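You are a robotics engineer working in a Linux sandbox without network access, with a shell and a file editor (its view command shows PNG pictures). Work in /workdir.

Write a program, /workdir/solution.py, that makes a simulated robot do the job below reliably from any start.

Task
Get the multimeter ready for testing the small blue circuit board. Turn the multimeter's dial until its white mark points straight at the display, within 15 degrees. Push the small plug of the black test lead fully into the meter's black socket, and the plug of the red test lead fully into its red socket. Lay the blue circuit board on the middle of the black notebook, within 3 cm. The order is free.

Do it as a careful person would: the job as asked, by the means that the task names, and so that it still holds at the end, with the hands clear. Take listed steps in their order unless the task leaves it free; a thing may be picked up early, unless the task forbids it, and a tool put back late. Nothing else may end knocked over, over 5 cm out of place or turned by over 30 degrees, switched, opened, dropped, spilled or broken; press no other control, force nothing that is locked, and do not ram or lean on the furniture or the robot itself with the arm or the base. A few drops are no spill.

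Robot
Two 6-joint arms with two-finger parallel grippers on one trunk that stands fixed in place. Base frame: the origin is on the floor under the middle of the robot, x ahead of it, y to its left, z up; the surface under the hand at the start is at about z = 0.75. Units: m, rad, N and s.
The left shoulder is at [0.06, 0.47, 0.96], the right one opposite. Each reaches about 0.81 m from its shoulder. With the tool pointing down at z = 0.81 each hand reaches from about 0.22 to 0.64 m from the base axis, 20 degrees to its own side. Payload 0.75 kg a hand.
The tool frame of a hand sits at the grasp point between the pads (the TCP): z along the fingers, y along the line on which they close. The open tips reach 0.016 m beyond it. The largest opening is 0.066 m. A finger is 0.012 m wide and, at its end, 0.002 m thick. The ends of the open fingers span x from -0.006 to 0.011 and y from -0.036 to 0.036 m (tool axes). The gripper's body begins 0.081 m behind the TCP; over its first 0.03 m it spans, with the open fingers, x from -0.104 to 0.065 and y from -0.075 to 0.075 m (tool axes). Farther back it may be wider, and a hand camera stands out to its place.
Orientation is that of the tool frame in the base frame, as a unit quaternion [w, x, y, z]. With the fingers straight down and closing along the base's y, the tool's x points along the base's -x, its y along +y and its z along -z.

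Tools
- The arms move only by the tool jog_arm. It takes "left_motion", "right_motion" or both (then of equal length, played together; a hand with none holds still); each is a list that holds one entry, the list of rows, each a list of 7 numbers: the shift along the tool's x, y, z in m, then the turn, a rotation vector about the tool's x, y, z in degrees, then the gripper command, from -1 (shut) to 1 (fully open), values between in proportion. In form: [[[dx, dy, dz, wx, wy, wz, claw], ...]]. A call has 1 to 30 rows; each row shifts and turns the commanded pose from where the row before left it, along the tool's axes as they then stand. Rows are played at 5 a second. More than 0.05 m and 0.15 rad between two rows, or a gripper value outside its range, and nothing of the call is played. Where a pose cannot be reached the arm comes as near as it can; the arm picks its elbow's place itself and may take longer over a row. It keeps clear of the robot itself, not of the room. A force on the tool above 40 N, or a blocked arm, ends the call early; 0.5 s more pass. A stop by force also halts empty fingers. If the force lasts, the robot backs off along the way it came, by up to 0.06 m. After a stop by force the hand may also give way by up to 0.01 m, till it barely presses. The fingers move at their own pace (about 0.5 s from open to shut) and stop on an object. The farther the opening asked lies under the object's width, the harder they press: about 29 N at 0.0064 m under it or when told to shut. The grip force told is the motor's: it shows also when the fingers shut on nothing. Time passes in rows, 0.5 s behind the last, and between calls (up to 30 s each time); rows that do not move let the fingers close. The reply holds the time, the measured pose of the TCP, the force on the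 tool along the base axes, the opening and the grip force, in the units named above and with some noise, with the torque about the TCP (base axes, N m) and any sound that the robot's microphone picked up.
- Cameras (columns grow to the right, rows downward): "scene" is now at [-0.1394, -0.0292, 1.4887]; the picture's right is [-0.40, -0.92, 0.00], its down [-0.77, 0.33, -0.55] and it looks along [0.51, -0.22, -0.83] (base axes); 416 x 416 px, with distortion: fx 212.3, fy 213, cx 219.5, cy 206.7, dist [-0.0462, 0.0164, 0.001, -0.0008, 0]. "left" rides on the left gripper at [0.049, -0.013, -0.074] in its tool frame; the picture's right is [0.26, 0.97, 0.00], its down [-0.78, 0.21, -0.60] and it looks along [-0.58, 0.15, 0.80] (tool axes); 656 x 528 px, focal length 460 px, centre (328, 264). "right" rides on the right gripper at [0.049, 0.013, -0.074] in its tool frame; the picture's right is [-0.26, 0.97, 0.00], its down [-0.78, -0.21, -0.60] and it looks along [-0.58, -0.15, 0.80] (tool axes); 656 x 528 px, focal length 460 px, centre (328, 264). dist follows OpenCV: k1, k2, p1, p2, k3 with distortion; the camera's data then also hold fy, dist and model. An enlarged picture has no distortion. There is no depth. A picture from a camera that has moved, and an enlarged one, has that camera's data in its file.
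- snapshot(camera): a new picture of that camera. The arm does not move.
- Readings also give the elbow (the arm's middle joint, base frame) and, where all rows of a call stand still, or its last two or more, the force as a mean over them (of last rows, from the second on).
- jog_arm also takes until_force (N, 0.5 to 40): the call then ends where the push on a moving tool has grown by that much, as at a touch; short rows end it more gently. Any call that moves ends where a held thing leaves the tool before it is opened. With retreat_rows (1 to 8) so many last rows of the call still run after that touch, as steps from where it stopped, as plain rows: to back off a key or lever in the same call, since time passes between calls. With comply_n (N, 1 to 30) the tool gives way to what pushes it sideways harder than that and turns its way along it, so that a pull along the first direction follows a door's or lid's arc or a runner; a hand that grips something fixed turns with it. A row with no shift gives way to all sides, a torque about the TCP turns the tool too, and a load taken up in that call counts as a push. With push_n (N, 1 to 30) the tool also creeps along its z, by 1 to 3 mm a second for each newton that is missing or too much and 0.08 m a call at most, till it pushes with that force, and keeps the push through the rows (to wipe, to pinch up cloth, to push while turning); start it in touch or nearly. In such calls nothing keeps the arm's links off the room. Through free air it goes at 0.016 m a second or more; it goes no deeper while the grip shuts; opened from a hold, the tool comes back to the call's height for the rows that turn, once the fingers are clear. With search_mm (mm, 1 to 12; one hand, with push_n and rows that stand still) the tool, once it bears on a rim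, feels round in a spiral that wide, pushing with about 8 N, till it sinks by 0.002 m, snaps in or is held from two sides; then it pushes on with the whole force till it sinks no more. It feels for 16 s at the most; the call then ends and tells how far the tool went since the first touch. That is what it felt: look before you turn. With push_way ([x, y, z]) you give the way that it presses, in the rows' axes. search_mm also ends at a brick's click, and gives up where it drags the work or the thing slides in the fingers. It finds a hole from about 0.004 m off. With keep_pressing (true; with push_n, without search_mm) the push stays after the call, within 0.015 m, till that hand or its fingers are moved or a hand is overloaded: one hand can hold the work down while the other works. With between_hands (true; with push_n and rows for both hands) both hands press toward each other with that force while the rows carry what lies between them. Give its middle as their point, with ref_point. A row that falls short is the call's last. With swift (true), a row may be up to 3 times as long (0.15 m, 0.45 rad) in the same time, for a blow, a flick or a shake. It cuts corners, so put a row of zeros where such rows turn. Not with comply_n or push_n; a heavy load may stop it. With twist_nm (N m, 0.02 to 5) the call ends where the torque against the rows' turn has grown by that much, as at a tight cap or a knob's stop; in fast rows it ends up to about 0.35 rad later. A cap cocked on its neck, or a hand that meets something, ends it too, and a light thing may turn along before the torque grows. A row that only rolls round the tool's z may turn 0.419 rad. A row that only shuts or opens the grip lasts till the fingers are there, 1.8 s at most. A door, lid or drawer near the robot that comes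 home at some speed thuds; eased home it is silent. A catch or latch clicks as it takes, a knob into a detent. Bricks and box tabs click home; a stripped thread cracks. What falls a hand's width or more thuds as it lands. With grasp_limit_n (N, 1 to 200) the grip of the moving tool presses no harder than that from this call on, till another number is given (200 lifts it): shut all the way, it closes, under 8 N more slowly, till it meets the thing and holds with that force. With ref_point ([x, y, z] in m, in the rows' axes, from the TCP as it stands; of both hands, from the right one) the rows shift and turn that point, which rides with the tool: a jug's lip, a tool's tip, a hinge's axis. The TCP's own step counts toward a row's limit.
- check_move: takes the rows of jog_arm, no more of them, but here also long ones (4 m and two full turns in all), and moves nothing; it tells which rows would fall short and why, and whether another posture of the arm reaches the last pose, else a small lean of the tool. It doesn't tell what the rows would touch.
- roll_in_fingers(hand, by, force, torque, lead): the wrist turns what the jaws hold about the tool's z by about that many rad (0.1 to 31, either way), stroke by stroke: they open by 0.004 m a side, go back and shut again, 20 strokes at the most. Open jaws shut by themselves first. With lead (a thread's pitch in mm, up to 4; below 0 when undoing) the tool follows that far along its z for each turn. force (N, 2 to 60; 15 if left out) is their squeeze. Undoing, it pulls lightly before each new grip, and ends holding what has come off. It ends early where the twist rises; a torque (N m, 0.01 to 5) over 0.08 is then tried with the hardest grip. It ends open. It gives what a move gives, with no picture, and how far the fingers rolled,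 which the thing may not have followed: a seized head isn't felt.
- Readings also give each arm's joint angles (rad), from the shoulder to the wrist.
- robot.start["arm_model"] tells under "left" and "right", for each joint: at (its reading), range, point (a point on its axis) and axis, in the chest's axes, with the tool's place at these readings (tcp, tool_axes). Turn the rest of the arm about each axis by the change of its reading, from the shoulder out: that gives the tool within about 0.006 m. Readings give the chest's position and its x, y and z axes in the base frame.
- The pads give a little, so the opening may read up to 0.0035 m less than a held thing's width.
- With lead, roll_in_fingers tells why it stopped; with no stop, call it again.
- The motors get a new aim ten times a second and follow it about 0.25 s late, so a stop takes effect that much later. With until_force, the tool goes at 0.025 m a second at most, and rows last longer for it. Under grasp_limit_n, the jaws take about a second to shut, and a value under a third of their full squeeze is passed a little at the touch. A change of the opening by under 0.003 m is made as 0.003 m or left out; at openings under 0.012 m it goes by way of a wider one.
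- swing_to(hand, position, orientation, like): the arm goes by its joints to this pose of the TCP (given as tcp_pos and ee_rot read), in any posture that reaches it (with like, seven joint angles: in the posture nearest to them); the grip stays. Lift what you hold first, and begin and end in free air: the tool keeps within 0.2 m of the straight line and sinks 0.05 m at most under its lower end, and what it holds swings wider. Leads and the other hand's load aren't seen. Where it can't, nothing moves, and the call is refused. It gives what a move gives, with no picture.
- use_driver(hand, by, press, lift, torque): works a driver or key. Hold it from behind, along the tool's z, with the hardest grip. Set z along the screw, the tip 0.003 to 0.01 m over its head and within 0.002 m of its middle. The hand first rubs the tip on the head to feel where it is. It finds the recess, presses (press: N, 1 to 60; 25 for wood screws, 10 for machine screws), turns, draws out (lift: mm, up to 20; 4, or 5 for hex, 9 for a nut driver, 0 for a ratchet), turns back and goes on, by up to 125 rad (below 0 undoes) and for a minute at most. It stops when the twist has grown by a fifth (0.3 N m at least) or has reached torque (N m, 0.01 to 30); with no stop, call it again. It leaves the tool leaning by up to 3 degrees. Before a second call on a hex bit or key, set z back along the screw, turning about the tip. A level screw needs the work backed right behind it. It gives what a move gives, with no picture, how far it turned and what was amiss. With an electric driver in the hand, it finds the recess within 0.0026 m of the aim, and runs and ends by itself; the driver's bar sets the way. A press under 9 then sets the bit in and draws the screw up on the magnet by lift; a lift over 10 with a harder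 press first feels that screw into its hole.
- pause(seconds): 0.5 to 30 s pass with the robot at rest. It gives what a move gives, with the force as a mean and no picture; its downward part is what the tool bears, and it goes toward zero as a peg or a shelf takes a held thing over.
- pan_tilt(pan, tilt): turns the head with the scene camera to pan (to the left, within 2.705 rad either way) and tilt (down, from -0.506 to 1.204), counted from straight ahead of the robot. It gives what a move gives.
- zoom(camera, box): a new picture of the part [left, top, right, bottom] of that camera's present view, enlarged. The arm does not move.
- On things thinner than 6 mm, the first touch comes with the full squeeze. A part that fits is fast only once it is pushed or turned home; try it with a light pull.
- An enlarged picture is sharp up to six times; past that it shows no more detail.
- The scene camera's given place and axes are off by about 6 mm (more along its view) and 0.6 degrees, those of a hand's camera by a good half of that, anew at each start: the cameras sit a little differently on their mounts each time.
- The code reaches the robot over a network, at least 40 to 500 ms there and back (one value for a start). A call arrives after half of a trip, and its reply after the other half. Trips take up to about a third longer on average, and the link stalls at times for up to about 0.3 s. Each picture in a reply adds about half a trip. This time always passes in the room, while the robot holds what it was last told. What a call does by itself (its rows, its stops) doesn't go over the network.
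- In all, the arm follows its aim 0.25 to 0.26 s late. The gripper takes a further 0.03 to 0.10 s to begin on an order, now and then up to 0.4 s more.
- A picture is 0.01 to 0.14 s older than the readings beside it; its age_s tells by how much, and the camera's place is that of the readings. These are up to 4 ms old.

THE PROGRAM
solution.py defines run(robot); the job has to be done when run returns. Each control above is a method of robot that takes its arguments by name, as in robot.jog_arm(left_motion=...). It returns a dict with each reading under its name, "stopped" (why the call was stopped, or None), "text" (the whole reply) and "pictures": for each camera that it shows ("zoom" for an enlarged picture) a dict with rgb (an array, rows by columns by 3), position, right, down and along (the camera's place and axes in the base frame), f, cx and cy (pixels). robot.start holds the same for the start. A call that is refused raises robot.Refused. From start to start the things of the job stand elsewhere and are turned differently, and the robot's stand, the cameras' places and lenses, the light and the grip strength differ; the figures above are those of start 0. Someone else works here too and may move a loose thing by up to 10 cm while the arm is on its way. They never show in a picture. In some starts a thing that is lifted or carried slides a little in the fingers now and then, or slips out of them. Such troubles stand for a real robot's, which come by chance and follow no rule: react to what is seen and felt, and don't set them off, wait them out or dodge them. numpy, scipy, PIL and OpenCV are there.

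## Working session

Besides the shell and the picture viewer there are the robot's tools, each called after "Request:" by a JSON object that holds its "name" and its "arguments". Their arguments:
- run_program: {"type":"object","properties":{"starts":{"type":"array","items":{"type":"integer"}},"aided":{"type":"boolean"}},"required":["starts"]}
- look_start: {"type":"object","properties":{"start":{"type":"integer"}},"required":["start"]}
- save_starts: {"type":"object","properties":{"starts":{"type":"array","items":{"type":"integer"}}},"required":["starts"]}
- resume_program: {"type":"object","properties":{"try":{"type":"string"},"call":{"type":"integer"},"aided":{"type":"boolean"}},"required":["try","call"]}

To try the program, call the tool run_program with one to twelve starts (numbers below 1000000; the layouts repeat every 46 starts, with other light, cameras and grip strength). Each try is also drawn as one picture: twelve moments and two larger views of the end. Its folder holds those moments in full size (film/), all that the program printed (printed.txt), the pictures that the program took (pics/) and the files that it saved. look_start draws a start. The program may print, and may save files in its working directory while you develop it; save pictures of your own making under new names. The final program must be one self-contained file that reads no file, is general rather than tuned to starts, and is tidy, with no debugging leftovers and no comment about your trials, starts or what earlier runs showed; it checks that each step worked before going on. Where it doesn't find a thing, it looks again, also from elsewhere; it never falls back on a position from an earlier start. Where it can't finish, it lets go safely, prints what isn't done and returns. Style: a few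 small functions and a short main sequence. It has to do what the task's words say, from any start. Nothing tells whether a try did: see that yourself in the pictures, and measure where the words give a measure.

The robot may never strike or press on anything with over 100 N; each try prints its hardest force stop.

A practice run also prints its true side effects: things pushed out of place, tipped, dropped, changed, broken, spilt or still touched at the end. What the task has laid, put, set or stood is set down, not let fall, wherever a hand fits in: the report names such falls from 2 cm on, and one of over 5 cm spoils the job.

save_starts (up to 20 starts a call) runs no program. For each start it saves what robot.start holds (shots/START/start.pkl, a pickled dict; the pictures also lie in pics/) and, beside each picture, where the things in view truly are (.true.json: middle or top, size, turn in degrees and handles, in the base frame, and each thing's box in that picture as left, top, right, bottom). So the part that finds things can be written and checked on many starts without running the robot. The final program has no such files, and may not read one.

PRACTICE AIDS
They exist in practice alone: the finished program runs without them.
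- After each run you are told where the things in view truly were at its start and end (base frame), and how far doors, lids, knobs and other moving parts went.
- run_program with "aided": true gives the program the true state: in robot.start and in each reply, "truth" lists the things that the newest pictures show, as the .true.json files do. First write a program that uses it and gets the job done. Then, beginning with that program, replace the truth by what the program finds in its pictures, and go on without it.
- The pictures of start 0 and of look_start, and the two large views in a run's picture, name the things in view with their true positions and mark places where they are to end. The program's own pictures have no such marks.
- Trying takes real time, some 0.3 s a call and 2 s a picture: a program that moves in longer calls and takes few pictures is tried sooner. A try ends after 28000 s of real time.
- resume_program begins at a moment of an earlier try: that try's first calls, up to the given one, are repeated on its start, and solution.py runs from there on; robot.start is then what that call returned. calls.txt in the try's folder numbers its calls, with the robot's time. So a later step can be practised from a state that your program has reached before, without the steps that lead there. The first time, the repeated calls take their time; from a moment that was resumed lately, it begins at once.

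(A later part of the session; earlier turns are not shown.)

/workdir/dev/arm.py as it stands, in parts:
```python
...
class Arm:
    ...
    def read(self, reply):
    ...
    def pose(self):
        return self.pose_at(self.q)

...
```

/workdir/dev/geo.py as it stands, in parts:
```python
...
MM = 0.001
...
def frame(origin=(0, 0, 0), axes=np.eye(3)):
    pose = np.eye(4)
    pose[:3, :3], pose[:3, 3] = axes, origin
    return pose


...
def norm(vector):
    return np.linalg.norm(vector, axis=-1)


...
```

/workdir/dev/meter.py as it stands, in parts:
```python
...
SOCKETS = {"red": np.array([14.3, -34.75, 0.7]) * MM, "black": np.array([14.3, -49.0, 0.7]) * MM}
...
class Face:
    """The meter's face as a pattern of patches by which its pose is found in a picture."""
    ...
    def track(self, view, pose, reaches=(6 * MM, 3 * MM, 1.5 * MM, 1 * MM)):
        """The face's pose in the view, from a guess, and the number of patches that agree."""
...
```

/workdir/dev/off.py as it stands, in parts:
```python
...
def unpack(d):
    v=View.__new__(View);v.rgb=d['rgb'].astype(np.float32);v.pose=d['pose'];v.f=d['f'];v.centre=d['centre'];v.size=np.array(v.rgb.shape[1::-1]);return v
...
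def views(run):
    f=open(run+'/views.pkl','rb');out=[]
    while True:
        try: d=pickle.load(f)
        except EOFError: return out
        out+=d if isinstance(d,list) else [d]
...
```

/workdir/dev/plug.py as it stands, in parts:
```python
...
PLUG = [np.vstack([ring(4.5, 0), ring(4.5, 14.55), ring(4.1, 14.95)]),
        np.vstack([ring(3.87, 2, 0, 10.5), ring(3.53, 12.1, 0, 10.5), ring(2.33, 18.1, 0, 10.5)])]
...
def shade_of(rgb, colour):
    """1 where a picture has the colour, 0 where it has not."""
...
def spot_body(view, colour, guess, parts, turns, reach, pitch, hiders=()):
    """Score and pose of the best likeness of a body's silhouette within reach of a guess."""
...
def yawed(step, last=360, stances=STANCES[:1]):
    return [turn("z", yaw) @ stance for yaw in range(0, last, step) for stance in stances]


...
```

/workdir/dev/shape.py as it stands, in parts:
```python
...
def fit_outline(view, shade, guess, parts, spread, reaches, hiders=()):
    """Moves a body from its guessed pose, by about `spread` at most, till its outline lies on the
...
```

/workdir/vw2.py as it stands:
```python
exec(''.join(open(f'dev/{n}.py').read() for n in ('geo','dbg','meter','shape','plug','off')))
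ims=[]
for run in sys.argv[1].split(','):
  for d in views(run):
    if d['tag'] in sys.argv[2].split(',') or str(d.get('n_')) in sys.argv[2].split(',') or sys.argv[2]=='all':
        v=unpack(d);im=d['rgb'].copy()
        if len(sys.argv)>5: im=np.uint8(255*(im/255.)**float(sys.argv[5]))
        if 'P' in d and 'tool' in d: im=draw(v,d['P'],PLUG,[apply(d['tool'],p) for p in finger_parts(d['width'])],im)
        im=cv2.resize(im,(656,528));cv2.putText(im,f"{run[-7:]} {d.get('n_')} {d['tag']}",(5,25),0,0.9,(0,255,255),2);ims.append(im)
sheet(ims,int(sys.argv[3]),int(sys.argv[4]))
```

Request:
{"name": "run_program", "arguments": {"starts": [1,0,2,3,4,5,6,7], "aided": true}}

```text
start 1: the program ran to its end; ended at 219 s after 111 calls; force stops 0; side effects: none; picture: runs/025_start1/film.png
truly, at the start (base frame, m): range dial middle [0.417, 0.065, 0.78], turned to 45.0 degrees (shut 0.0, open 270.0); multimeter middle [0.417, 0.069, 0.763], turned 4.0 degrees; test lead plug middle [0.38, -0.029, 0.757], turned -94.0 degrees; salvaged circuit board middle [0.42, -0.127, 0.754], turned -109.0 degrees; notebook middle [0.583, -0.048, 0.756], turned -89.0 degrees; test probe middle [0.341, -0.21, 0.756], turned -90.0 degrees; spare circuit board middle [0.42, -0.19, 0.754], turned -90.0 degrees; test lead middle [0.35, 0.198, 0.752]; test probe middle [0.403, 0.24, 0.755], turned -89.0 degrees; ruler middle [0.476, -0.31, 0.751], turned -90.0 degrees; glass fuse middle [0.542, -0.253, 0.757], turned -98.0 degrees; small battery middle [0.529, 0.188, 0.759], turned -78.0 degrees; case screw middle [0.552, 0.107, 0.756], turned 50.0 degrees; small battery middle [0.511, 0.246, 0.759], turned -87.0 degrees; case screw middle [0.566, 0.097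, 0.756], turned -50.0 degrees; steel parts dish middle [0.35, -0.43, 0.771], turned -90.0 degrees
truly, at the end (base frame, m): range dial middle [0.417, 0.085, 0.78], turned to 45.0 degrees (shut 0.0, open 270.0); test lead plug middle [0.44, 0.034, 0.784], turned 99.0 degrees; multimeter middle [0.416, 0.089, 0.763], turned 9.0 degrees; test lead plug middle [0.434, 0.059, 0.784], turned -68.0 degrees; salvaged circuit board middle [0.42, -0.127, 0.754], turned -109.0 degrees; notebook middle [0.583, -0.048, 0.756], turned -89.0 degrees; steel parts dish middle [0.35, -0.43, 0.771], turned -90.0 degrees; test lead middle [0.354, 0.207, 0.756]; test probe middle [0.342, -0.21, 0.756], turned -89.0 degrees; test probe middle [0.403, 0.24, 0.755], turned -89.0 degrees; spare circuit board middle [0.42, -0.19, 0.754], turned -90.0 degrees; ruler middle [0.476, -0.31, 0.751], turned -90.0 degrees; small battery middle [0.511, 0.246, 0.759], turned -87.0 degrees; small battery middle [0.545, 0.245, 0.759], turned -91.0 degrees; small battery middle [0.529, 0.188, 0.759], turned -78.0 degrees; glass fuse middle [0.542, -0.253, 0.757], turned -98.0 degrees
truly, parts that move: range dial turns from 0 (shut) to 270 (open) degrees: 45 at the start, 45 to 45 on the way, 45 at the end
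PLAN black 0.84 left flip 0 tilt 22 swing 0
RESULT black left 0 True 18 [-1.8  0.1 -3.1] 0.043
PLAN red 1.28 left flip 180 tilt 22 swing 15
RESULT red left 0 True 12 [-1.8 -0.4 -1.9] 0.085

start 0: the program ran to its end; ended at 153 s after 52 calls; force stops 0; side effects: none; picture: runs/025_start0/film.png
truly, at the start (base frame, m): range dial middle [0.349, -0.048, 0.78], turned to 45.0 degrees (shut 0.0, open 270.0); multimeter middle [0.353, -0.048, 0.763], turned -95.0 degrees; salvaged circuit board middle [0.3, -0.166, 0.754], turned -109.0 degrees; notebook middle [0.59, -0.138, 0.756], turned -90.0 degrees; test probe middle [0.348, 0.19, 0.755], turned -90.0 degrees; small battery middle [0.479, 0.138, 0.759], turned -78.0 degrees; case screw middle [0.502, 0.057, 0.756], turned 50.0 degrees; case screw middle [0.516, 0.047, 0.756], turned -50.0 degrees; power resistor middle [0.486, -0.408, 0.758], turned -84.0 degrees; test lead middle [0.27, -0.082, 0.753]; ruler middle [0.426, -0.36, 0.751], turned -90.0 degrees; small battery middle [0.461, 0.196, 0.759], turned -87.0 degrees; test lead middle [0.244, 0.162, 0.743]; case screw middle [0.529, 0.056, 0.756], turned 5.0 degrees; screw tray middle [0.525, 0.05, 0.756], turned -94.0 degrees; small battery middle [0.524, 0.139, 0.759], turned -98.0 degrees
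truly, at the end (base frame, m): range dial middle [0.349, -0.048, 0.78], turned to 45.0 degrees (shut 0.0, open 270.0); test lead plug middle [0.332, -0.259, 0.757], turned 128.0 degrees; multimeter middle [0.353, -0.048, 0.763], turned -95.0 degrees; salvaged circuit board middle [0.3, -0.166, 0.754], turned -109.0 degrees; notebook middle [0.59, -0.138, 0.756], turned -90.0 degrees; test probe middle [0.292, -0.26, 0.755], turned -90.0 degrees; spare circuit board middle [0.37, -0.24, 0.754], turned -90.0 degrees; test lead middle [0.27, -0.082, 0.753]; ruler middle [0.426, -0.36, 0.751], turned -90.0 degrees; steel parts dish middle [0.3, -0.48, 0.771], turned -90.0 degrees; test probe middle [0.348, 0.19, 0.755], turned -90.0 degrees; test lead middle [0.244, 0.162, 0.743]; glass fuse middle [0.492, -0.303, 0.757], turned -98.0 degrees; blown fuse middle [0.532, -0.304, 0.757], turned -88.0 degrees; small battery middle [0.461, 0.196, 0.759], turned -87.0 degrees; parts tray middle [0.535, -0.37, 0.758], turned -92.0 degrees
truly, parts that move: range dial turns from 0 (shut) to 270 (open) degrees: 45 at the start, 45 to 45 on the way, 45 at the end
TROUBLE the red plug was not found

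start 2: the program ran to its end; ended at 150 s after 84 calls; force stops 0; side effects: plug red is still touched; picture: runs/025_start2/film.png
truly, at the start (base frame, m): range dial middle [0.366, -0.05, 0.78], turned to 45.0 degrees (shut 0.0, open 270.0); multimeter middle [0.37, -0.05, 0.763], turned -90.0 degrees; salvaged circuit board middle [0.346, -0.128, 0.754], turned 168.0 degrees; notebook middle [0.603, -0.176, 0.756], turned -180.0 degrees; test probe middle [0.352, 0.14, 0.755], turned -90.0 degrees; test lead middle [0.296, 0.144, 0.752]; small battery middle [0.479, 0.088, 0.759], turned -78.0 degrees; small battery middle [0.461, 0.146, 0.759], turned -87.0 degrees; test lead middle [0.279, -0.054, 0.754]; case screw middle [0.502, 0.008, 0.756], turned 50.0 degrees; small battery middle [0.495, 0.145, 0.759], turned -91.0 degrees; glass fuse middle [0.492, -0.352, 0.757], turned -98.0 degrees; small battery middle [0.524, 0.089, 0.759], turned -98.0 degrees; battery tray middle [0.51, 0.12, 0.758], turned -88.0 degrees; spare circuit board middle [0.37, -0.29, 0.754], turned -90.0 degrees; case screw middle [0.516, -0.003, 0.756], turned -50.0 degrees
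truly, at the end (base frame, m): range dial middle [0.366, -0.05, 0.78], turned to 45.0 degrees (shut 0.0, open 270.0); test lead plug middle [0.367, -0.221, 0.757], turned -67.0 degrees; multimeter middle [0.37, -0.05, 0.763], turned -90.0 degrees; test lead plug middle [0.328, -0.048, 0.791], turned -85.0 degrees; salvaged circuit board middle [0.346, -0.128, 0.754], turned 168.0 degrees; notebook middle [0.603, -0.176, 0.756], turned -180.0 degrees; test lead middle [0.279, -0.054, 0.754]; case screw middle [0.502, 0.008, 0.756], turned 50.0 degrees; case screw middle [0.516, -0.003, 0.756], turned -50.0 degrees; test lead middle [0.304, 0.14, 0.756]; test probe middle [0.352, 0.14, 0.755], turned -90.0 degrees; screw tray middle [0.525, 0.0, 0.756], turned -94.0 degrees; small battery middle [0.479, 0.088, 0.759], turned -78.0 degrees; case screw middle [0.529, 0.006, 0.756], turned 5.0 degrees; case screw middle [0.543, -0.006, 0.756], turned -10.0 degrees; small battery middle [0.461, 0.146, 0.759], turned -87.0 degrees
truly, parts that move: range dial turns from 0 (shut) to 270 (open) degrees: 45 at the start, 45 to 45 on the way, 45 at the end
TROUBLE the red plug does not go in
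PLAN red 1.27 left flip 180 tilt 22 swing 90
RESULT red left 0 False 6 [ 3.   1.5 -2.1] 0.068
RESULT red left 1 False 6 [ 4.5 -0.1 -1.5] 0.069
RESULT red left 2 False 6 [ 0.2  1.  -2.3] 0.066
RESULT red left 3 False 6 [ 7.1  0.7 -2.3] 0.072

start 3: the program ran to its end; ended at 199 s after 83 calls; force stops 0; side effects: none; picture: runs/025_start3/film.png
truly, at the start (base frame, m): range dial middle [0.28, -0.019, 0.78], turned to 45.0 degrees (shut 0.0, open 270.0); test lead plug middle [0.408, -0.117, 0.758], turned 94.0 degrees; multimeter middle [0.276, -0.019, 0.763], turned 95.0 degrees; salvaged circuit board middle [0.39, -0.036, 0.754], turned -16.0 degrees; notebook middle [0.56, -0.13, 0.756], turned -90.0 degrees; spare circuit board middle [0.37, -0.24, 0.754], turned -90.0 degrees; test probe middle [0.292, -0.26, 0.755], turned -89.0 degrees; glass fuse middle [0.492, -0.303, 0.757], turned -98.0 degrees; ruler middle [0.426, -0.36, 0.751], turned -90.0 degrees; blown fuse middle [0.532, -0.304, 0.757], turned -88.0 degrees; test lead middle [0.285, -0.018, 0.758]; glass fuse middle [0.572, -0.305, 0.757], turned -78.0 degrees; test probe middle [0.348, 0.19, 0.755], turned -90.0 degrees; parts tray middle [0.535, -0.37, 0.758], turned -92.0 degrees; test lead middle [0.285, 0.225, 0.753]; power resistor middle [0.53, -0.41, 0.758], turned -89.0 degrees
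truly, at the end (base frame, m): range dial middle [0.279, -0.018, 0.78], turned to 45.0 degrees (shut 0.0, open 270.0); test lead plug middle [0.331, -0.001, 0.784], turned 168.0 degrees; multimeter middle [0.275, -0.019, 0.763], turned 96.0 degrees; salvaged circuit board middle [0.39, -0.036, 0.754], turned -16.0 degrees; notebook middle [0.56, -0.13, 0.756], turned -90.0 degrees; test lead middle [0.285, 0.225, 0.753]; test probe middle [0.348, 0.19, 0.755], turned -90.0 degrees; small battery middle [0.461, 0.196, 0.759], turned -87.0 degrees; small battery middle [0.479, 0.138, 0.759], turned -78.0 degrees; small battery middle [0.495, 0.195, 0.759], turned -91.0 degrees; test lead middle [0.283, -0.006, 0.76]; battery tray middle [0.51, 0.17, 0.758], turned -88.0 degrees; test probe middle [0.292, -0.26, 0.755], turned -89.0 degrees; small battery middle [0.529, 0.195, 0.759], turned -95.0 degrees; small battery middle [0.524, 0.139, 0.759], turned -98.0 degrees; case screw middle [0.502, 0.057, 0.756], turned 50.0 degrees
truly, parts that move: range dial turns from 0 (shut) to 270 (open) degrees: 45 at the start, 45 to 45 on the way, 45 at the end
TROUBLE a place is out of both cameras' reach
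PLAN black 0.39 right flip 0 tilt 12 swing -15
RESULT black right 0 True 18 [-1.2  0.4 -0.2] 0.064

start 4: the program ran to its end; ended at 213 s after 112 calls; force stops 0; side effects: none; picture: runs/025_start4/film.png
truly, at the start (base frame, m): range dial middle [0.293, 0.042, 0.78], turned to 45.0 degrees (shut 0.0, open 270.0); test lead plug middle [0.408, -0.195, 0.757], turned 59.0 degrees; multimeter middle [0.297, 0.042, 0.763], turned -83.0 degrees; test lead plug middle [0.445, 0.1, 0.757], turned -105.0 degrees; salvaged circuit board middle [0.281, -0.157, 0.754], turned 53.0 degrees; notebook middle [0.609, -0.122, 0.756], turned 10.0 degrees; spare circuit board middle [0.42, -0.24, 0.754], turned -90.0 degrees; test probe middle [0.342, -0.26, 0.755], turned -90.0 degrees; ruler middle [0.476, -0.36, 0.751], turned -90.0 degrees; glass fuse middle [0.542, -0.302, 0.757], turned -98.0 degrees; blown fuse middle [0.582, -0.304, 0.757], turned -88.0 degrees; power resistor middle [0.536, -0.408, 0.758], turned -84.0 degrees; test probe middle [0.402, 0.19, 0.755], turned -89.0 degrees; steel parts dish middle [0.35, -0.48, 0.771], turned -90.0 degrees; test lead middle [0.322, -0.042, 0.752]; parts tray middle [0.585, -0.37, 0.758], turned -92.0 degrees
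truly, at the end (base frame, m): range dial middle [0.292, 0.042, 0.78], turned to 45.0 degrees (shut 0.0, open 270.0); test lead plug middle [0.241, 0.019, 0.784], turned 22.0 degrees; multimeter middle [0.296, 0.042, 0.763], turned -82.0 degrees; test lead plug middle [0.265, 0.026, 0.784], turned -154.0 degrees; salvaged circuit board middle [0.281, -0.157, 0.754], turned 53.0 degrees; notebook middle [0.609, -0.122, 0.756], turned 10.0 degrees; test probe middle [0.342, -0.26, 0.755], turned -90.0 degrees; test lead middle [0.324, 0.163, 0.765]; steel parts dish middle [0.35, -0.48, 0.771], turned -90.0 degrees; spare circuit board middle [0.42, -0.24, 0.754], turned -90.0 degrees; test probe middle [0.402, 0.19, 0.755], turned -89.0 degrees; ruler middle [0.476, -0.36, 0.751], turned -90.0 degrees; small battery middle [0.511, 0.196, 0.759], turned -87.0 degrees; glass fuse middle [0.542, -0.302, 0.757], turned -98.0 degrees; power resistor middle [0.536, -0.408, 0.758], turned -84.0 degrees; small battery middle [0.545, 0.195, 0.759], turned -91.0 degrees
truly, parts that move: range dial turns from 0 (shut) to 270 (open) degrees: 45 at the start, 45 to 45 on the way, 45 at the end
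PLAN red 0.38 left flip 0 tilt 12 swing 15
RESULT red left 0 True 12 [ 0.6  0.7 -1.9] 0.093
PLAN black 1.03 right flip 180 tilt 12 swing 15
RESULT black right 0 True 6 [-0.1 -0.1 -0.6] 0.08

start 5: the program ran to its end; ended at 87 s after 38 calls; force stops 0; side effects: plug red is still touched; lead red is still touched; picture: runs/025_start5/film.png
truly, at the start (base frame, m): range dial middle [0.415, -0.021, 0.78], turned to 45.0 degrees (shut 0.0, open 270.0); test lead plug middle [0.361, -0.161, 0.757], turned 60.0 degrees; multimeter middle [0.416, -0.017, 0.763], turned -20.0 degrees; test lead plug middle [0.284, 0.18, 0.757], turned 28.0 degrees; salvaged circuit board middle [0.433, -0.126, 0.754], turned 111.0 degrees; notebook middle [0.627, -0.116, 0.756], turned -112.0 degrees; test probe middle [0.342, -0.26, 0.755], turned -90.0 degrees; spare circuit board middle [0.42, -0.24, 0.754], turned -90.0 degrees; test lead middle [0.255, -0.049, 0.743]; glass fuse middle [0.542, -0.303, 0.757], turned -98.0 degrees; ruler middle [0.476, -0.36, 0.751], turned -90.0 degrees; blown fuse middle [0.582, -0.304, 0.757], turned -88.0 degrees; test probe middle [0.398, 0.19, 0.755], turned -90.0 degrees; test lead middle [0.304, 0.242, 0.75]; glass fuse middle [0.622, -0.305, 0.757], turned -78.0 degrees; parts tray middle [0.585, -0.37, 0.758], turned -92.0 degrees
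truly, at the end (base frame, m): range dial middle [0.415, -0.021, 0.78], turned to 45.0 degrees (shut 0.0, open 270.0); test lead plug middle [0.361, -0.161, 0.757], turned 60.0 degrees; multimeter middle [0.416, -0.017, 0.763], turned -20.0 degrees; test lead plug middle [0.285, 0.179, 0.795], turned 37.0 degrees; salvaged circuit board middle [0.433, -0.126, 0.754], turned 111.0 degrees; notebook middle [0.627, -0.116, 0.756], turned -112.0 degrees; test lead middle [0.308, 0.241, 0.761]; test probe middle [0.398, 0.19, 0.755], turned -90.0 degrees; small battery middle [0.511, 0.196, 0.759], turned -87.0 degrees; small battery middle [0.529, 0.138, 0.759], turned -78.0 degrees; test lead middle [0.255, -0.049, 0.743]; small battery middle [0.545, 0.195, 0.759], turned -91.0 degrees; battery tray middle [0.56, 0.17, 0.758], turned -88.0 degrees; test probe middle [0.342, -0.26, 0.755], turned -90.0 degrees; small battery middle [0.574, 0.139, 0.759], turned -98.0 degrees; small battery middle [0.579, 0.195, 0.759], turned -95.0 degrees
truly, parts that move: range dial turns from 0 (shut) to 270 (open) degrees: 45 at the start, 45 to 45 on the way, 45 at the end
TROUBLE a place is out of the left arm's reach
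PLAN red 4.28 left flip 180 tilt -22 swing -90

start 6: the program ran to its end; ended at 181 s after 92 calls; force stops 0; side effects: plug red is still touched; picture: runs/025_start6/film.png
truly, at the start (base frame, m): range dial middle [0.306, 0.128, 0.78], turned to 45.0 degrees (shut 0.0, open 270.0); multimeter middle [0.308, 0.132, 0.763], turned -29.0 degrees; salvaged circuit board middle [0.364, -0.047, 0.754], turned 32.0 degrees; notebook middle [0.52, 0.014, 0.756], turned -92.0 degrees; test probe middle [0.352, 0.29, 0.755], turned -90.0 degrees; test lead middle [0.344, 0.351, 0.754]; small battery middle [0.461, 0.296, 0.759], turned -87.0 degrees; small battery middle [0.479, 0.238, 0.759], turned -78.0 degrees; small battery middle [0.495, 0.295, 0.759], turned -91.0 degrees; battery tray middle [0.51, 0.27, 0.758], turned -88.0 degrees; small battery middle [0.524, 0.239, 0.759], turned -98.0 degrees; case screw middle [0.502, 0.158, 0.756], turned 50.0 degrees; small battery middle [0.529, 0.295, 0.759], turned -95.0 degrees; test probe middle [0.291, -0.16, 0.756], turned -90.0 degrees; case screw middle [0.516, 0.147, 0.756], turned -50.0 degrees; case screw middle [0.529, 0.156, 0.756], turned 5.0 degrees
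truly, at the end (base frame, m): range dial middle [0.304, 0.135, 0.78], turned to 45.0 degrees (shut 0.0, open 270.0); test lead plug middle [0.222, -0.068, 0.757], turned 130.0 degrees; multimeter middle [0.306, 0.138, 0.763], turned -32.0 degrees; test lead plug middle [0.299, 0.109, 0.791], turned -118.0 degrees; salvaged circuit board middle [0.364, -0.047, 0.754], turned 32.0 degrees; notebook middle [0.52, 0.014, 0.756], turned -92.0 degrees; test probe middle [0.352, 0.29, 0.755], turned -90.0 degrees; case screw middle [0.502, 0.158, 0.756], turned 50.0 degrees; test lead middle [0.339, 0.332, 0.759]; screw tray middle [0.525, 0.15, 0.756], turned -94.0 degrees; case screw middle [0.529, 0.156, 0.756], turned 5.0 degrees; test lead middle [0.175, -0.07, 0.68]; steel parts dish middle [0.3, -0.38, 0.771], turned -90.0 degrees; case screw middle [0.543, 0.144, 0.756], turned -10.0 degrees; test probe middle [0.291, -0.16, 0.756], turned -90.0 degrees; spare circuit board middle [0.37, -0.14, 0.754], turned -90.0 degrees
truly, parts that move: range dial turns from 0 (shut) to 270 (open) degrees: 45 at the start, 45 to 45 on the way, 45 at the end
TROUBLE the red plug does not go in
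PLAN red 0.26 left flip 0 tilt 2 swing 15
RESULT red left 0 False 32 [ 0.9 -0.2 -2.6] 0.152
RESULT red left 1 False 12 [ 4.9  2.2 -2.6] 0.155
RESULT red left 2 False 32 [ 1.3 -0.2 -3.1] 0.154
RESULT red left 3 False 12 [ 5.5  2.3 -3.2] 0.161

start 7: the program crashed; ended at 111 s after 53 calls; force stops 0; side effects: plug black is still touched; picture: runs/025_start7/film.png
truly, at the start (base frame, m): range dial middle [0.364, -0.011, 0.78], turned to 45.0 degrees (shut 0.0, open 270.0); multimeter middle [0.36, -0.011, 0.763], turned 96.0 degrees; salvaged circuit board middle [0.307, -0.092, 0.754], turned -103.0 degrees; notebook middle [0.561, -0.112, 0.756], turned 84.0 degrees; test lead middle [0.297, 0.233, 0.754]; test probe middle [0.35, 0.24, 0.756], turned -90.0 degrees; small battery middle [0.479, 0.188, 0.759], turned -78.0 degrees; case screw middle [0.502, 0.107, 0.756], turned 50.0 degrees; test probe middle [0.292, -0.21, 0.755], turned -89.0 degrees; case screw middle [0.516, 0.097, 0.756], turned -50.0 degrees; spare circuit board middle [0.37, -0.19, 0.754], turned -90.0 degrees; small battery middle [0.461, 0.246, 0.759], turned -87.0 degrees; screw tray middle [0.525, 0.1, 0.756], turned -94.0 degrees; case screw middle [0.529, 0.106, 0.756], turned 5.0 degrees; small battery middle [0.524, 0.189, 0.759], turned -98.0 degrees; case screw middle [0.544, 0.094, 0.756], turned -10.0 degrees
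truly, at the end (base frame, m): range dial middle [0.364, -0.008, 0.78], turned to 45.0 degrees (shut 0.0, open 270.0); test lead plug middle [0.41, 0.018, 0.784], turned -85.0 degrees; multimeter middle [0.361, -0.009, 0.763], turned 98.0 degrees; salvaged circuit board middle [0.307, -0.092, 0.754], turned -103.0 degrees; notebook middle [0.561, -0.112, 0.756], turned 84.0 degrees; screw tray middle [0.525, 0.1, 0.756], turned -94.0 degrees; case screw middle [0.529, 0.106, 0.756], turned 5.0 degrees; case screw middle [0.544, 0.094, 0.756], turned -10.0 degrees; small battery middle [0.479, 0.188, 0.759], turned -78.0 degrees; test lead middle [0.223, 0.01, 0.733]; spare circuit board middle [0.37, -0.19, 0.754], turned -90.0 degrees; small battery middle [0.524, 0.189, 0.759], turned -98.0 degrees; battery tray middle [0.51, 0.22, 0.758], turned -88.0 degrees; test lead middle [0.31, 0.228, 0.753]; small battery middle [0.461, 0.246, 0.759], turned -87.0 degrees; test probe middle [0.292, -0.21, 0.755], turned -89.0 degrees
truly, parts that move: range dial turns from 0 (shut) to 270 (open) degrees: 45 at the start, 45 to 45 on the way, 45 at the end; computer power button slides from 0 (shut) to 2 (open) mm: -0 at the start, -0 to -0 on the way, -0 at the end
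Traceback (most recent call last):
  File "solution.py", line 1138, in run
    for colour in sorted(SOCKETS,key=lambda c:-norm(apply(bench.meter,SOCKETS[c])[:2])): plug_in(bench,colour)
                                                                                         ~~~~~~~^^^^^^^^^^^^^^
  File "solution.py", line 1102, in plug_in
    seat_plug(bench, arm, colour, place, pick_plug(bench, arm, colour, upright, grip))
    ~~~~~~~~~^^^^^^^^^^^^^^^^^^^^^^^^^^^^^^^^^^^^^^^^^^^^^^^^^^^^^^^^^^^^^^^^^^^^^^^^^
  File "solution.py", line 1079, in seat_plug
    arm.play([arm.q + arm.leads.mean(0)])
    ~~~~~~~~^^^^^^^^^^^^^^^^^^^^^^^^^^^^^
  File "solution.py", line 552, in play
    self.read(self.robot.jog_arm(**{self.name + "_motion": [rows[first:first + 30]]}, **options))
              ~~~~~~~~~~~~~~~~~~^^^^^^^^^^^^^^^^^^^^^^^^^^^^^^^^^^^^^^^^^^^^^^^^^^^^^^^^^^^^^^^^
Refused: row 1 steps farther than a row can; nothing moved
```

```bash
cd /workdir && for s in 1 2 6 7; do echo "== $s"; grep -E "^(see plug|PLAN|before|press|RESULT|sight|plug shut|mount)" runs/025_start$s/log.txt | awk '/PLAN/{p=1} p' | cut -c1-150 | sed 's/ z \[[^]]*\]//' | head -42; done
```

```text
== 1
PLAN black 0.84 left flip 0 tilt 22 swing 0
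see plug black 0.8 0.56 [302.9  23.3 750. ] yaw -101.9
see plug black 0.85 0.46 [303.3  24.1 750.1] yaw -101.2
plug shut None [303.1  27.5 773.4] yaw 78.5 [-7.4 12.4  2.4] [-0.3, -0.24, 0.12] 0.0078 28.5 []
sight 21 [420.1  57.4 775.8] yaw 2.4
sight 29 [420.2  57.7 776.8] yaw 2.6
before push [0.  0.4 1.1]
press 6 [-0.1  0.9 -0.1] None [436.7  11.9 801.1] yaw 92.5 [-3.5  4.1  7.6] [-0.39, -0.12, 0.08] 0.0078 27.9 []
press 12 [-0.1  1.  -0.5] None [436.5  11.9 800.7] yaw 92.1 [ 4.  -5.2 15.3] [-0.4, -0.19, 0.12] 0.0078 28.1 []
press 18 [-0.9  3.9 -2.9] None [435.6  14.4 798.3] yaw 91.6 [  9.3 -11.4  18.8] [-0.05, 0.27, 0.05] 0.0078 27.9 ['heard: snap
sight 29 [419.4  59.4 777. ] yaw 2.5
RESULT black left 0 True 18 [-1.8  0.1 -3.1] 0.043
sight 31 [419.   58.9 776.1] yaw 2.4
sight 42 [420.1  54.4 767. ] yaw 5.5
sight 44 [425.4  69.7 776.8] yaw 2.9
sight 34 [427.   67.5 776. ] yaw 2.7
sight 40 [424.7  65.9 775.6] yaw 2.7
mount right [-1.7  0.4  1. ] [0.77 0.79 0.77 0.77 0.77]
see plug red 0.85 0.83 [390.4 -33.1 750.2] yaw 86.2
PLAN red 1.28 left flip 180 tilt 22 swing 15
see plug red 0.81 0.62 [381.9 -41.5 750. ] yaw 88.6
see plug red 0.82 0.52 [381.7 -44.2 750.1] yaw 85.9
plug shut None [381.5 -40.5 772.3] yaw 86.0 [-11.5  14.6   5.1] [0.0, -0.13, 0.04] 0.0078 28.3 []
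sight 11 [422.7  71.9 776.6] yaw 6.4
sight 14 [422.9  72.  776.6] yaw 6.0
before push [ 0.8 -0.8  4.7]
press 6 [-0.6  2.2  0.1] None [438.2  43.4 800.1] yaw 110.0 [ 4.4 -5.6  8.5] [0.01, -0.04, 0.03] 0.0078 28.1 []
press 12 [-1.5  4.2 -1.2] None [437.2  45.2 798.8] yaw 110.2 [ 6.8 -7.1 11.8] [-0.34, 0.04, 0.03] 0.0079 27.4 ['heard: snap']
sight 25 [418.7  76.9 777.2] yaw 7.4
RESULT red left 0 True 12 [-1.8 -0.4 -1.9] 0.085
sight 25 [419.4  76.4 776.3] yaw 8.4
== 2
PLAN red 1.27 left flip 180 tilt 22 swing 90
see plug red 0.81 0.48 [226.9  68.4 750.1] yaw -48.3
see plug red 0.8 0.58 [226.9  67.7 750.1] yaw -48.7
plug shut None [229.5  65.3 773.2] yaw -49.0 [-6.5 15.2  2.6] [-0.31, -0.27, -0.04] 0.0077 31.4 []
sight 15 [368.1 -48.7 776.5] yaw -89.0
sight 23 [368.3 -48.7 777.2] yaw -89.1
before push [-0.  -0.   2.8]
press 6 [-2.5 -1.4 -2.1] None [330.1 -57.2 799.2] yaw 88.0 [-2.3  3.2  5.5] [-0.5, -0.1, 0.08] 0.0077 30.8 []
sight 31 [368.5 -48.7 777.3] yaw -89.1
RESULT red left 0 False 6 [ 3.   1.5 -2.1] 0.068
sight 29 [368.3 -48.7 777.2] yaw -89.1
before push [-0.4 -0.1  1.9]
press 6 [-2.4 -0.  -2.6] None [331.4 -55.3 798.8] yaw 88.2 [  7.1 -13.7   7.8] [0.23, 0.29, 0.0] 0.0077 31.1 []
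sight 30 [368.4 -48.6 777.2] yaw -89.1
RESULT red left 1 False 6 [ 4.5 -0.1 -1.5] 0.069
sight 26 [368.2 -48.4 777.2] yaw -89.1
before push [1.2 0.  3.5]
press 6 [-2.1 -0.9 -2.1] None [330.6 -59.3 799.2] yaw 88.0 [ 1.5 -3.2  6.2] [0.0, 0.2, 0.04] 0.0077 31.2 []
sight 32 [368.3 -48.6 777.6] yaw -89.2
RESULT red left 2 False 6 [ 0.2  1.  -2.3] 0.066
sight 30 [368.2 -48.5 777.4] yaw -89.1
before push [-0.1  0.3  3. ]
press 6 [-2.8 -0.4 -2.5] None [331.  -52.7 799. ] yaw 87.7 [-1.5  2.2  5.6] [-0.38, -0.33, 0.03] 0.0077 30.9 []
sight 27 [368.6 -48.7 777.2] yaw -89.2
RESULT red left 3 False 6 [ 7.1  0.7 -2.3] 0.072
== 6
PLAN red 0.26 left flip 0 tilt 2 swing 15
see plug red 0.81 0.72 [272.4 246.3 750.2] yaw 24.6
see plug red 0.79 0.59 [273.4 246.4 750.2] yaw 26.3
plug shut None [274.5 246.7 772.8] yaw -154.3 [-2.6  2.3  6.3] [0.12, 0.05, -0.02] 0.0077 33.1 []
sight 31 [306.2 129.1 776.6] yaw -28.5
sight 24 [306.3 129.2 776.9] yaw -28.5
before push [0.9 0.2 2. ]
press 6 [-0.2  0.7  0. ] None [302.6  96.3 800.5] yaw -104.0 [ 1.2 -6.3  8.9] [0.26, 0.07, -0.06] 0.0077 33.1 []
press 12 [-0.2  0.9 -0.6] None [302.6  96.5 799.9] yaw -104.0 [-1.5  0.  12. ] [-0.42, -0.34, 0.0] 0.0077 32.8 []
press 18 [-0.5  1.1 -0.7] None [302.5  96.8 799.8] yaw -104.0 [-0.6 -1.3 15.4] [-0.49, -0.33, -0.02] 0.0077 32.9 []
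press 25 [-1.4  1.3 -2. ] None [301.9  97.4 798.5] yaw -104.1 [  7.7 -14.4  23.6] [0.21, 0.1, 0.03] 0.0078 32.4 []
press 32 [-1.6  1.5 -2.2] None [301.8  97.6 798.3] yaw -104.1 [ 11.7 -18.9  25. ] [0.24, 0.1, 0.02] 0.0077 33.0 []
sight 22 [305.8 130.6 777.1] yaw -28.9
RESULT red left 0 False 32 [ 0.9 -0.2 -2.6] 0.152
sight 30 [305.4 131.3 776.7] yaw -29.3
before push [ 0.5 -0.3  3.3]
press 6 [-2.6  1.8 -1.8] None [300.3 102.4 798.4] yaw -104.5 [ 1.8 -4.2  4.9] [0.16, 0.0, -0.04] 0.0076 32.9 []
press 12 [-2.8  2.1 -2.3] None [300.3 102.6 798. ] yaw -104.5 [ 2.  -4.7 10.8] [0.0, 0.11, 0.03] 0.0076 33.4 []
sight 28 [305.5 131.2 777.2] yaw -29.2
RESULT red left 1 False 12 [ 4.9  2.2 -2.6] 0.155
sight 27 [305.4 131.5 776.8] yaw -29.3
before push [0.5 0.4 2.9]
press 6 [-1.4  2.3 -0.7] None [300.5  98.6 799.7] yaw -104.4 [ 5.3 -6.2  7.7] [0.34, 0.27, 0.06] 0.0076 33.3 []
press 12 [-1.4  2.3 -1. ] None [300.4  98.6 799.4] yaw -104.4 [ 3.5 -7.1 11.3] [0.26, 0.26, 0.07] 0.0076 32.9 []
press 18 [-1.8  2.3 -1.6] None [300.2  98.7 798.8] yaw -104.4 [ 3.2 -6.7 14.7] [0.02, 0.16, 0.01] 0.0076 33.4 []
press 25 [-2.   2.4 -1.8] None [300.   98.9 798.6] yaw -104.3 [ 0.3 -2.6 18.3] [-0.39, -0.33, -0.03] 0.0076 32.8 []
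press 32 [-2.7  3.  -2.8] None [299.7  99.7 797.6] yaw -104.6 [ 4.8 -7.4 23.5] [-0.27, -0.12, 0.06] 0.0077 33.0 []
sight 23 [304.4 132.2 777.1] yaw -30.7
RESULT red left 2 False 32 [ 1.3 -0.2 -3.1] 0.154
sight 32 [303.6 134.1 776.8] yaw -31.6
before push [0.5 1.  2.6]
press 6 [-2.1  1.2 -1. ] None [298.  106.5 799.4] yaw -107.0 [ 1.4 -3.2  4.7] [-0.13, -0.21, 0.01] 0.0076 33.5 []
press 12 [-3.1  1.8 -2.8] None [297.5 107.5 797.6] yaw -107.0 [ 2.7 -2.4 10. ] [-0.02, 0.07, 0.04] 0.0076 33.5 []
sight 30 [303.8 135.4 777.2] yaw -31.5
RESULT red left 3 False 12 [ 5.5  2.3 -3.2] 0.161
== 7
PLAN black 1.66 left flip 180 tilt 12 swing 90
see plug black 0.79 0.7 [283.8  30.2 750.2] yaw -168.0
see plug black 0.81 0.54 [283.8  30.4 750.2] yaw -167.5
plug shut None [283.9  30.7 773. ] yaw -167.9 [ 0.7 -1.4  5.2] [0.16, 0.12, 0.07] 0.0077 32.7 []
sight 28 [373.   -5.5 776. ] yaw 96.4
sight 14 [372.7  -5.5 776.2] yaw 96.3
before push [-0.1 -0.3  3.4]
press 6 [1.5 0.1 0.6] None [418.9  15.7 800.6] yaw 95.4 [ 4.5 -6.9 10. ] [0.13, 0.29, -0.02] 0.0077 32.8 []
press 12 [ 1.4 -0.1  0.4] None [419.   15.6 800.4] yaw 95.1 [ 13.3 -18.2  15.7] [0.13, 0.27, -0.03] 0.0077 33.0 []
press 18 [1.9 0.2 0.3] None [418.4  15.9 800.3] yaw 94.5 [ 10.6 -17.   17.9] [-0.19, -0.06, -0.02] 0.0077 33.3 []
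press 25 [ 4.1  0.2 -1.7] None [418.1  17.9 798.3] yaw 94.5 [  6.5 -12.6  21.7] [-0.4, -0.07, 0.01] 0.0079 32.3 ['heard: snap
```

```bash
cd /workdir && python3 vw2.py runs/025_start1,runs/025_start2,runs/025_start6,runs/025_start7 held 7 280 0.7
```

```text
(no output)
```

View /workdir/pics/m.png

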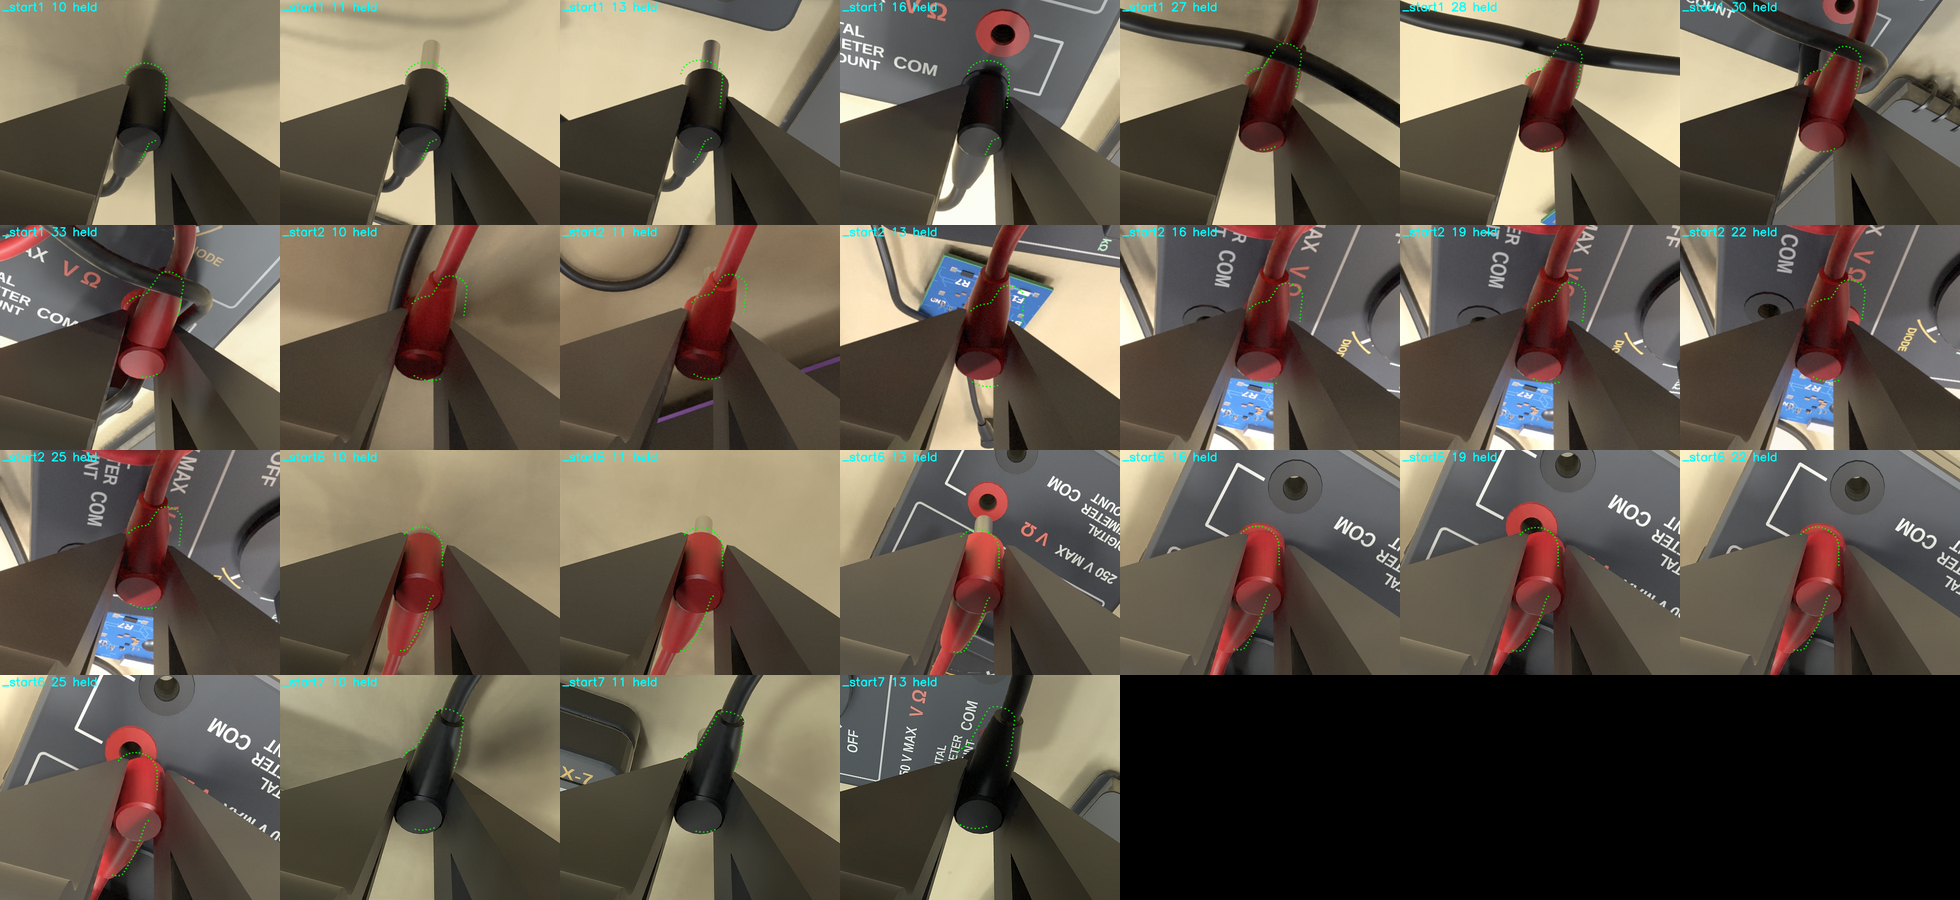

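```bash
cd /workdir && tail -42 runs/025_start6/calls.txt | cut -c1-160 | head -24; python3 vw2.py runs/025_start6,runs/025_start3,runs/025_start4,runs/025_start1 seated,16,22 4 490 0.8; cat > a31.py <<'E'
exec(''.join(open(f'dev/{n}.py').read() for n in ('geo','dbg','meter','shape','plug','off')))
F=Face()
for run in ['runs/024_start12','runs/025_start1','runs/025_start4']:
  for d in views(run):
    if d['tag']=='seated':
        v=unpack(d);T,n=F.track(v,d['T']);S=T@frame(SOCKETS['red'])
        s,P=spot_body(v,'red',S,PLUG,yawed(10),0.003,0.5*MM)
        if s<0.6: continue
        P,f=fit_outline(v,shade_of(v.rgb,'red'),P,PLUG,[.003,.003,.005,.02,.02,.2],np.array([2,1.2,.7,.5,.4])*MM)
        ray=S[:3,3]-v.pose[:3,3];D=norm(ray);ray/=D;e=P[:3,3]-S[:3,3]
        print(run,n,round(s,2),round(f,2),'D',round(D,3),'along',round(e@ray*1e3,2),'across',np.round((e-ray*(e@ray))*1e3,2),np.round((T[:3,3]-d['T'][:3,3])*1e3,2))
for run in sorted(glob.glob('runs/025*')):
  L=[(norm(d['T'][:3,3]-d['pose'][:3,3]),d['T'][2,3]) for d in views(run)[5:] if d['tag']=='sight' and d['n']>18]
  print(run,[(round(a*1e3),round(b*1e3,1)) for a,b in L])
E
python3 a31.py
```

```text
51 117.7 s jog_arm
52 118.2 s snapshot
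53 119.7 s zoom
54 121.8 s jog_arm
55 123.6 s jog_arm
56 124.0 s snapshot
57 126.9 s jog_arm
58 128.8 s jog_arm
59 130.6 s jog_arm
60 132.5 s jog_arm
61 134.4 s jog_arm
62 135.8 s jog_arm
63 137.2 s jog_arm
64 138.4 s jog_arm
65 138.9 s snapshot
66 140.5 s zoom
67 142.6 s jog_arm
68 144.3 s jog_arm
69 144.9 s snapshot
70 147.7 s jog_arm
71 149.5 s jog_arm
72 151.3 s jog_arm
73 153.1 s jog_arm
74 154.5 s jog_arm
runs/024_start12 21 0.75 0.8 D 0.179 along -12.85 across [-0.59  0.38 -0.75] [ 0.2  -0.14 -0.17]
runs/025_start1 12 0.73 0.64 D 0.191 along -12.39 across [-0.72  0.37 -0.45] [ 0.19 -0.02 -0.16]
runs/025_start4 26 0.72 0.74 D 0.159 along -7.74 across [ 0.01 -0.79 -0.2 ] [-0.02  0.26 -0.33]
runs/025_start0 [(187, np.float64(775.4)), (189, np.float64(768.9)), (177, np.float64(774.6)), (186, np.float64(773.5)), (190, np.float64(776.6))]
runs/025_start1 [(192, np.float64(776.8)), (123, np.float64(775.8)), (95, np.float64(776.8)), (88, np.float64(777.0)), (158, np.float64(776.1)), (190, np.float64(767.0)), (168, np.float64(776.8)), (189, np.float64(776.0)), (181, np.float64(775.6)), (89, np.float64(777.2)), (175, np.float64(776.3))]
runs/025_start2 [(186, np.float64(777.9)), (119, np.float64(777.2)), (115, np.float64(777.3)), (121, np.float64(777.2)), (116, np.float64(777.2)), (119, np.float64(777.2)), (113, np.float64(777.6)), (123, np.float64(777.4)), (117, np.float64(777.2))]
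runs/025_start3 [(183, np.float64(775.4)), (123, np.float64(776.1)), (100, np.float64(776.4)), (161, np.float64(776.7)), (185, np.float64(777.9)), (231, np.float64(776.9)), (186, np.float64(776.6)), (190, np.float64(775.5))]
runs/025_start4 [(190, np.float64(776.0)), (149, np.float64(776.4)), (141, np.float64(776.6)), (134, np.float64(777.0)), (170, np.float64(776.3)), (190, np.float64(777.2)), (172, np.float64(775.7)), (188, np.float64(775.7)), (163, np.float64(776.5)), (146, np.float64(776.8)), (167, np.float64(776.1))]
runs/025_start5 [(192, np.float64(776.4))]
runs/025_start6 [(184, np.float64(775.6)), (154, np.float64(776.6)), (135, np.float64(776.9)), (127, np.float64(777.1)), (136, np.float64(776.7)), (125, np.float64(777.2)), (136, np.float64(776.8)), (127, np.float64(777.1)), (137, np.float64(776.8)), (124, np.float64(777.2))]
runs/025_start7 [(175, np.float64(776.2)), (146, np.float64(776.0))]
```

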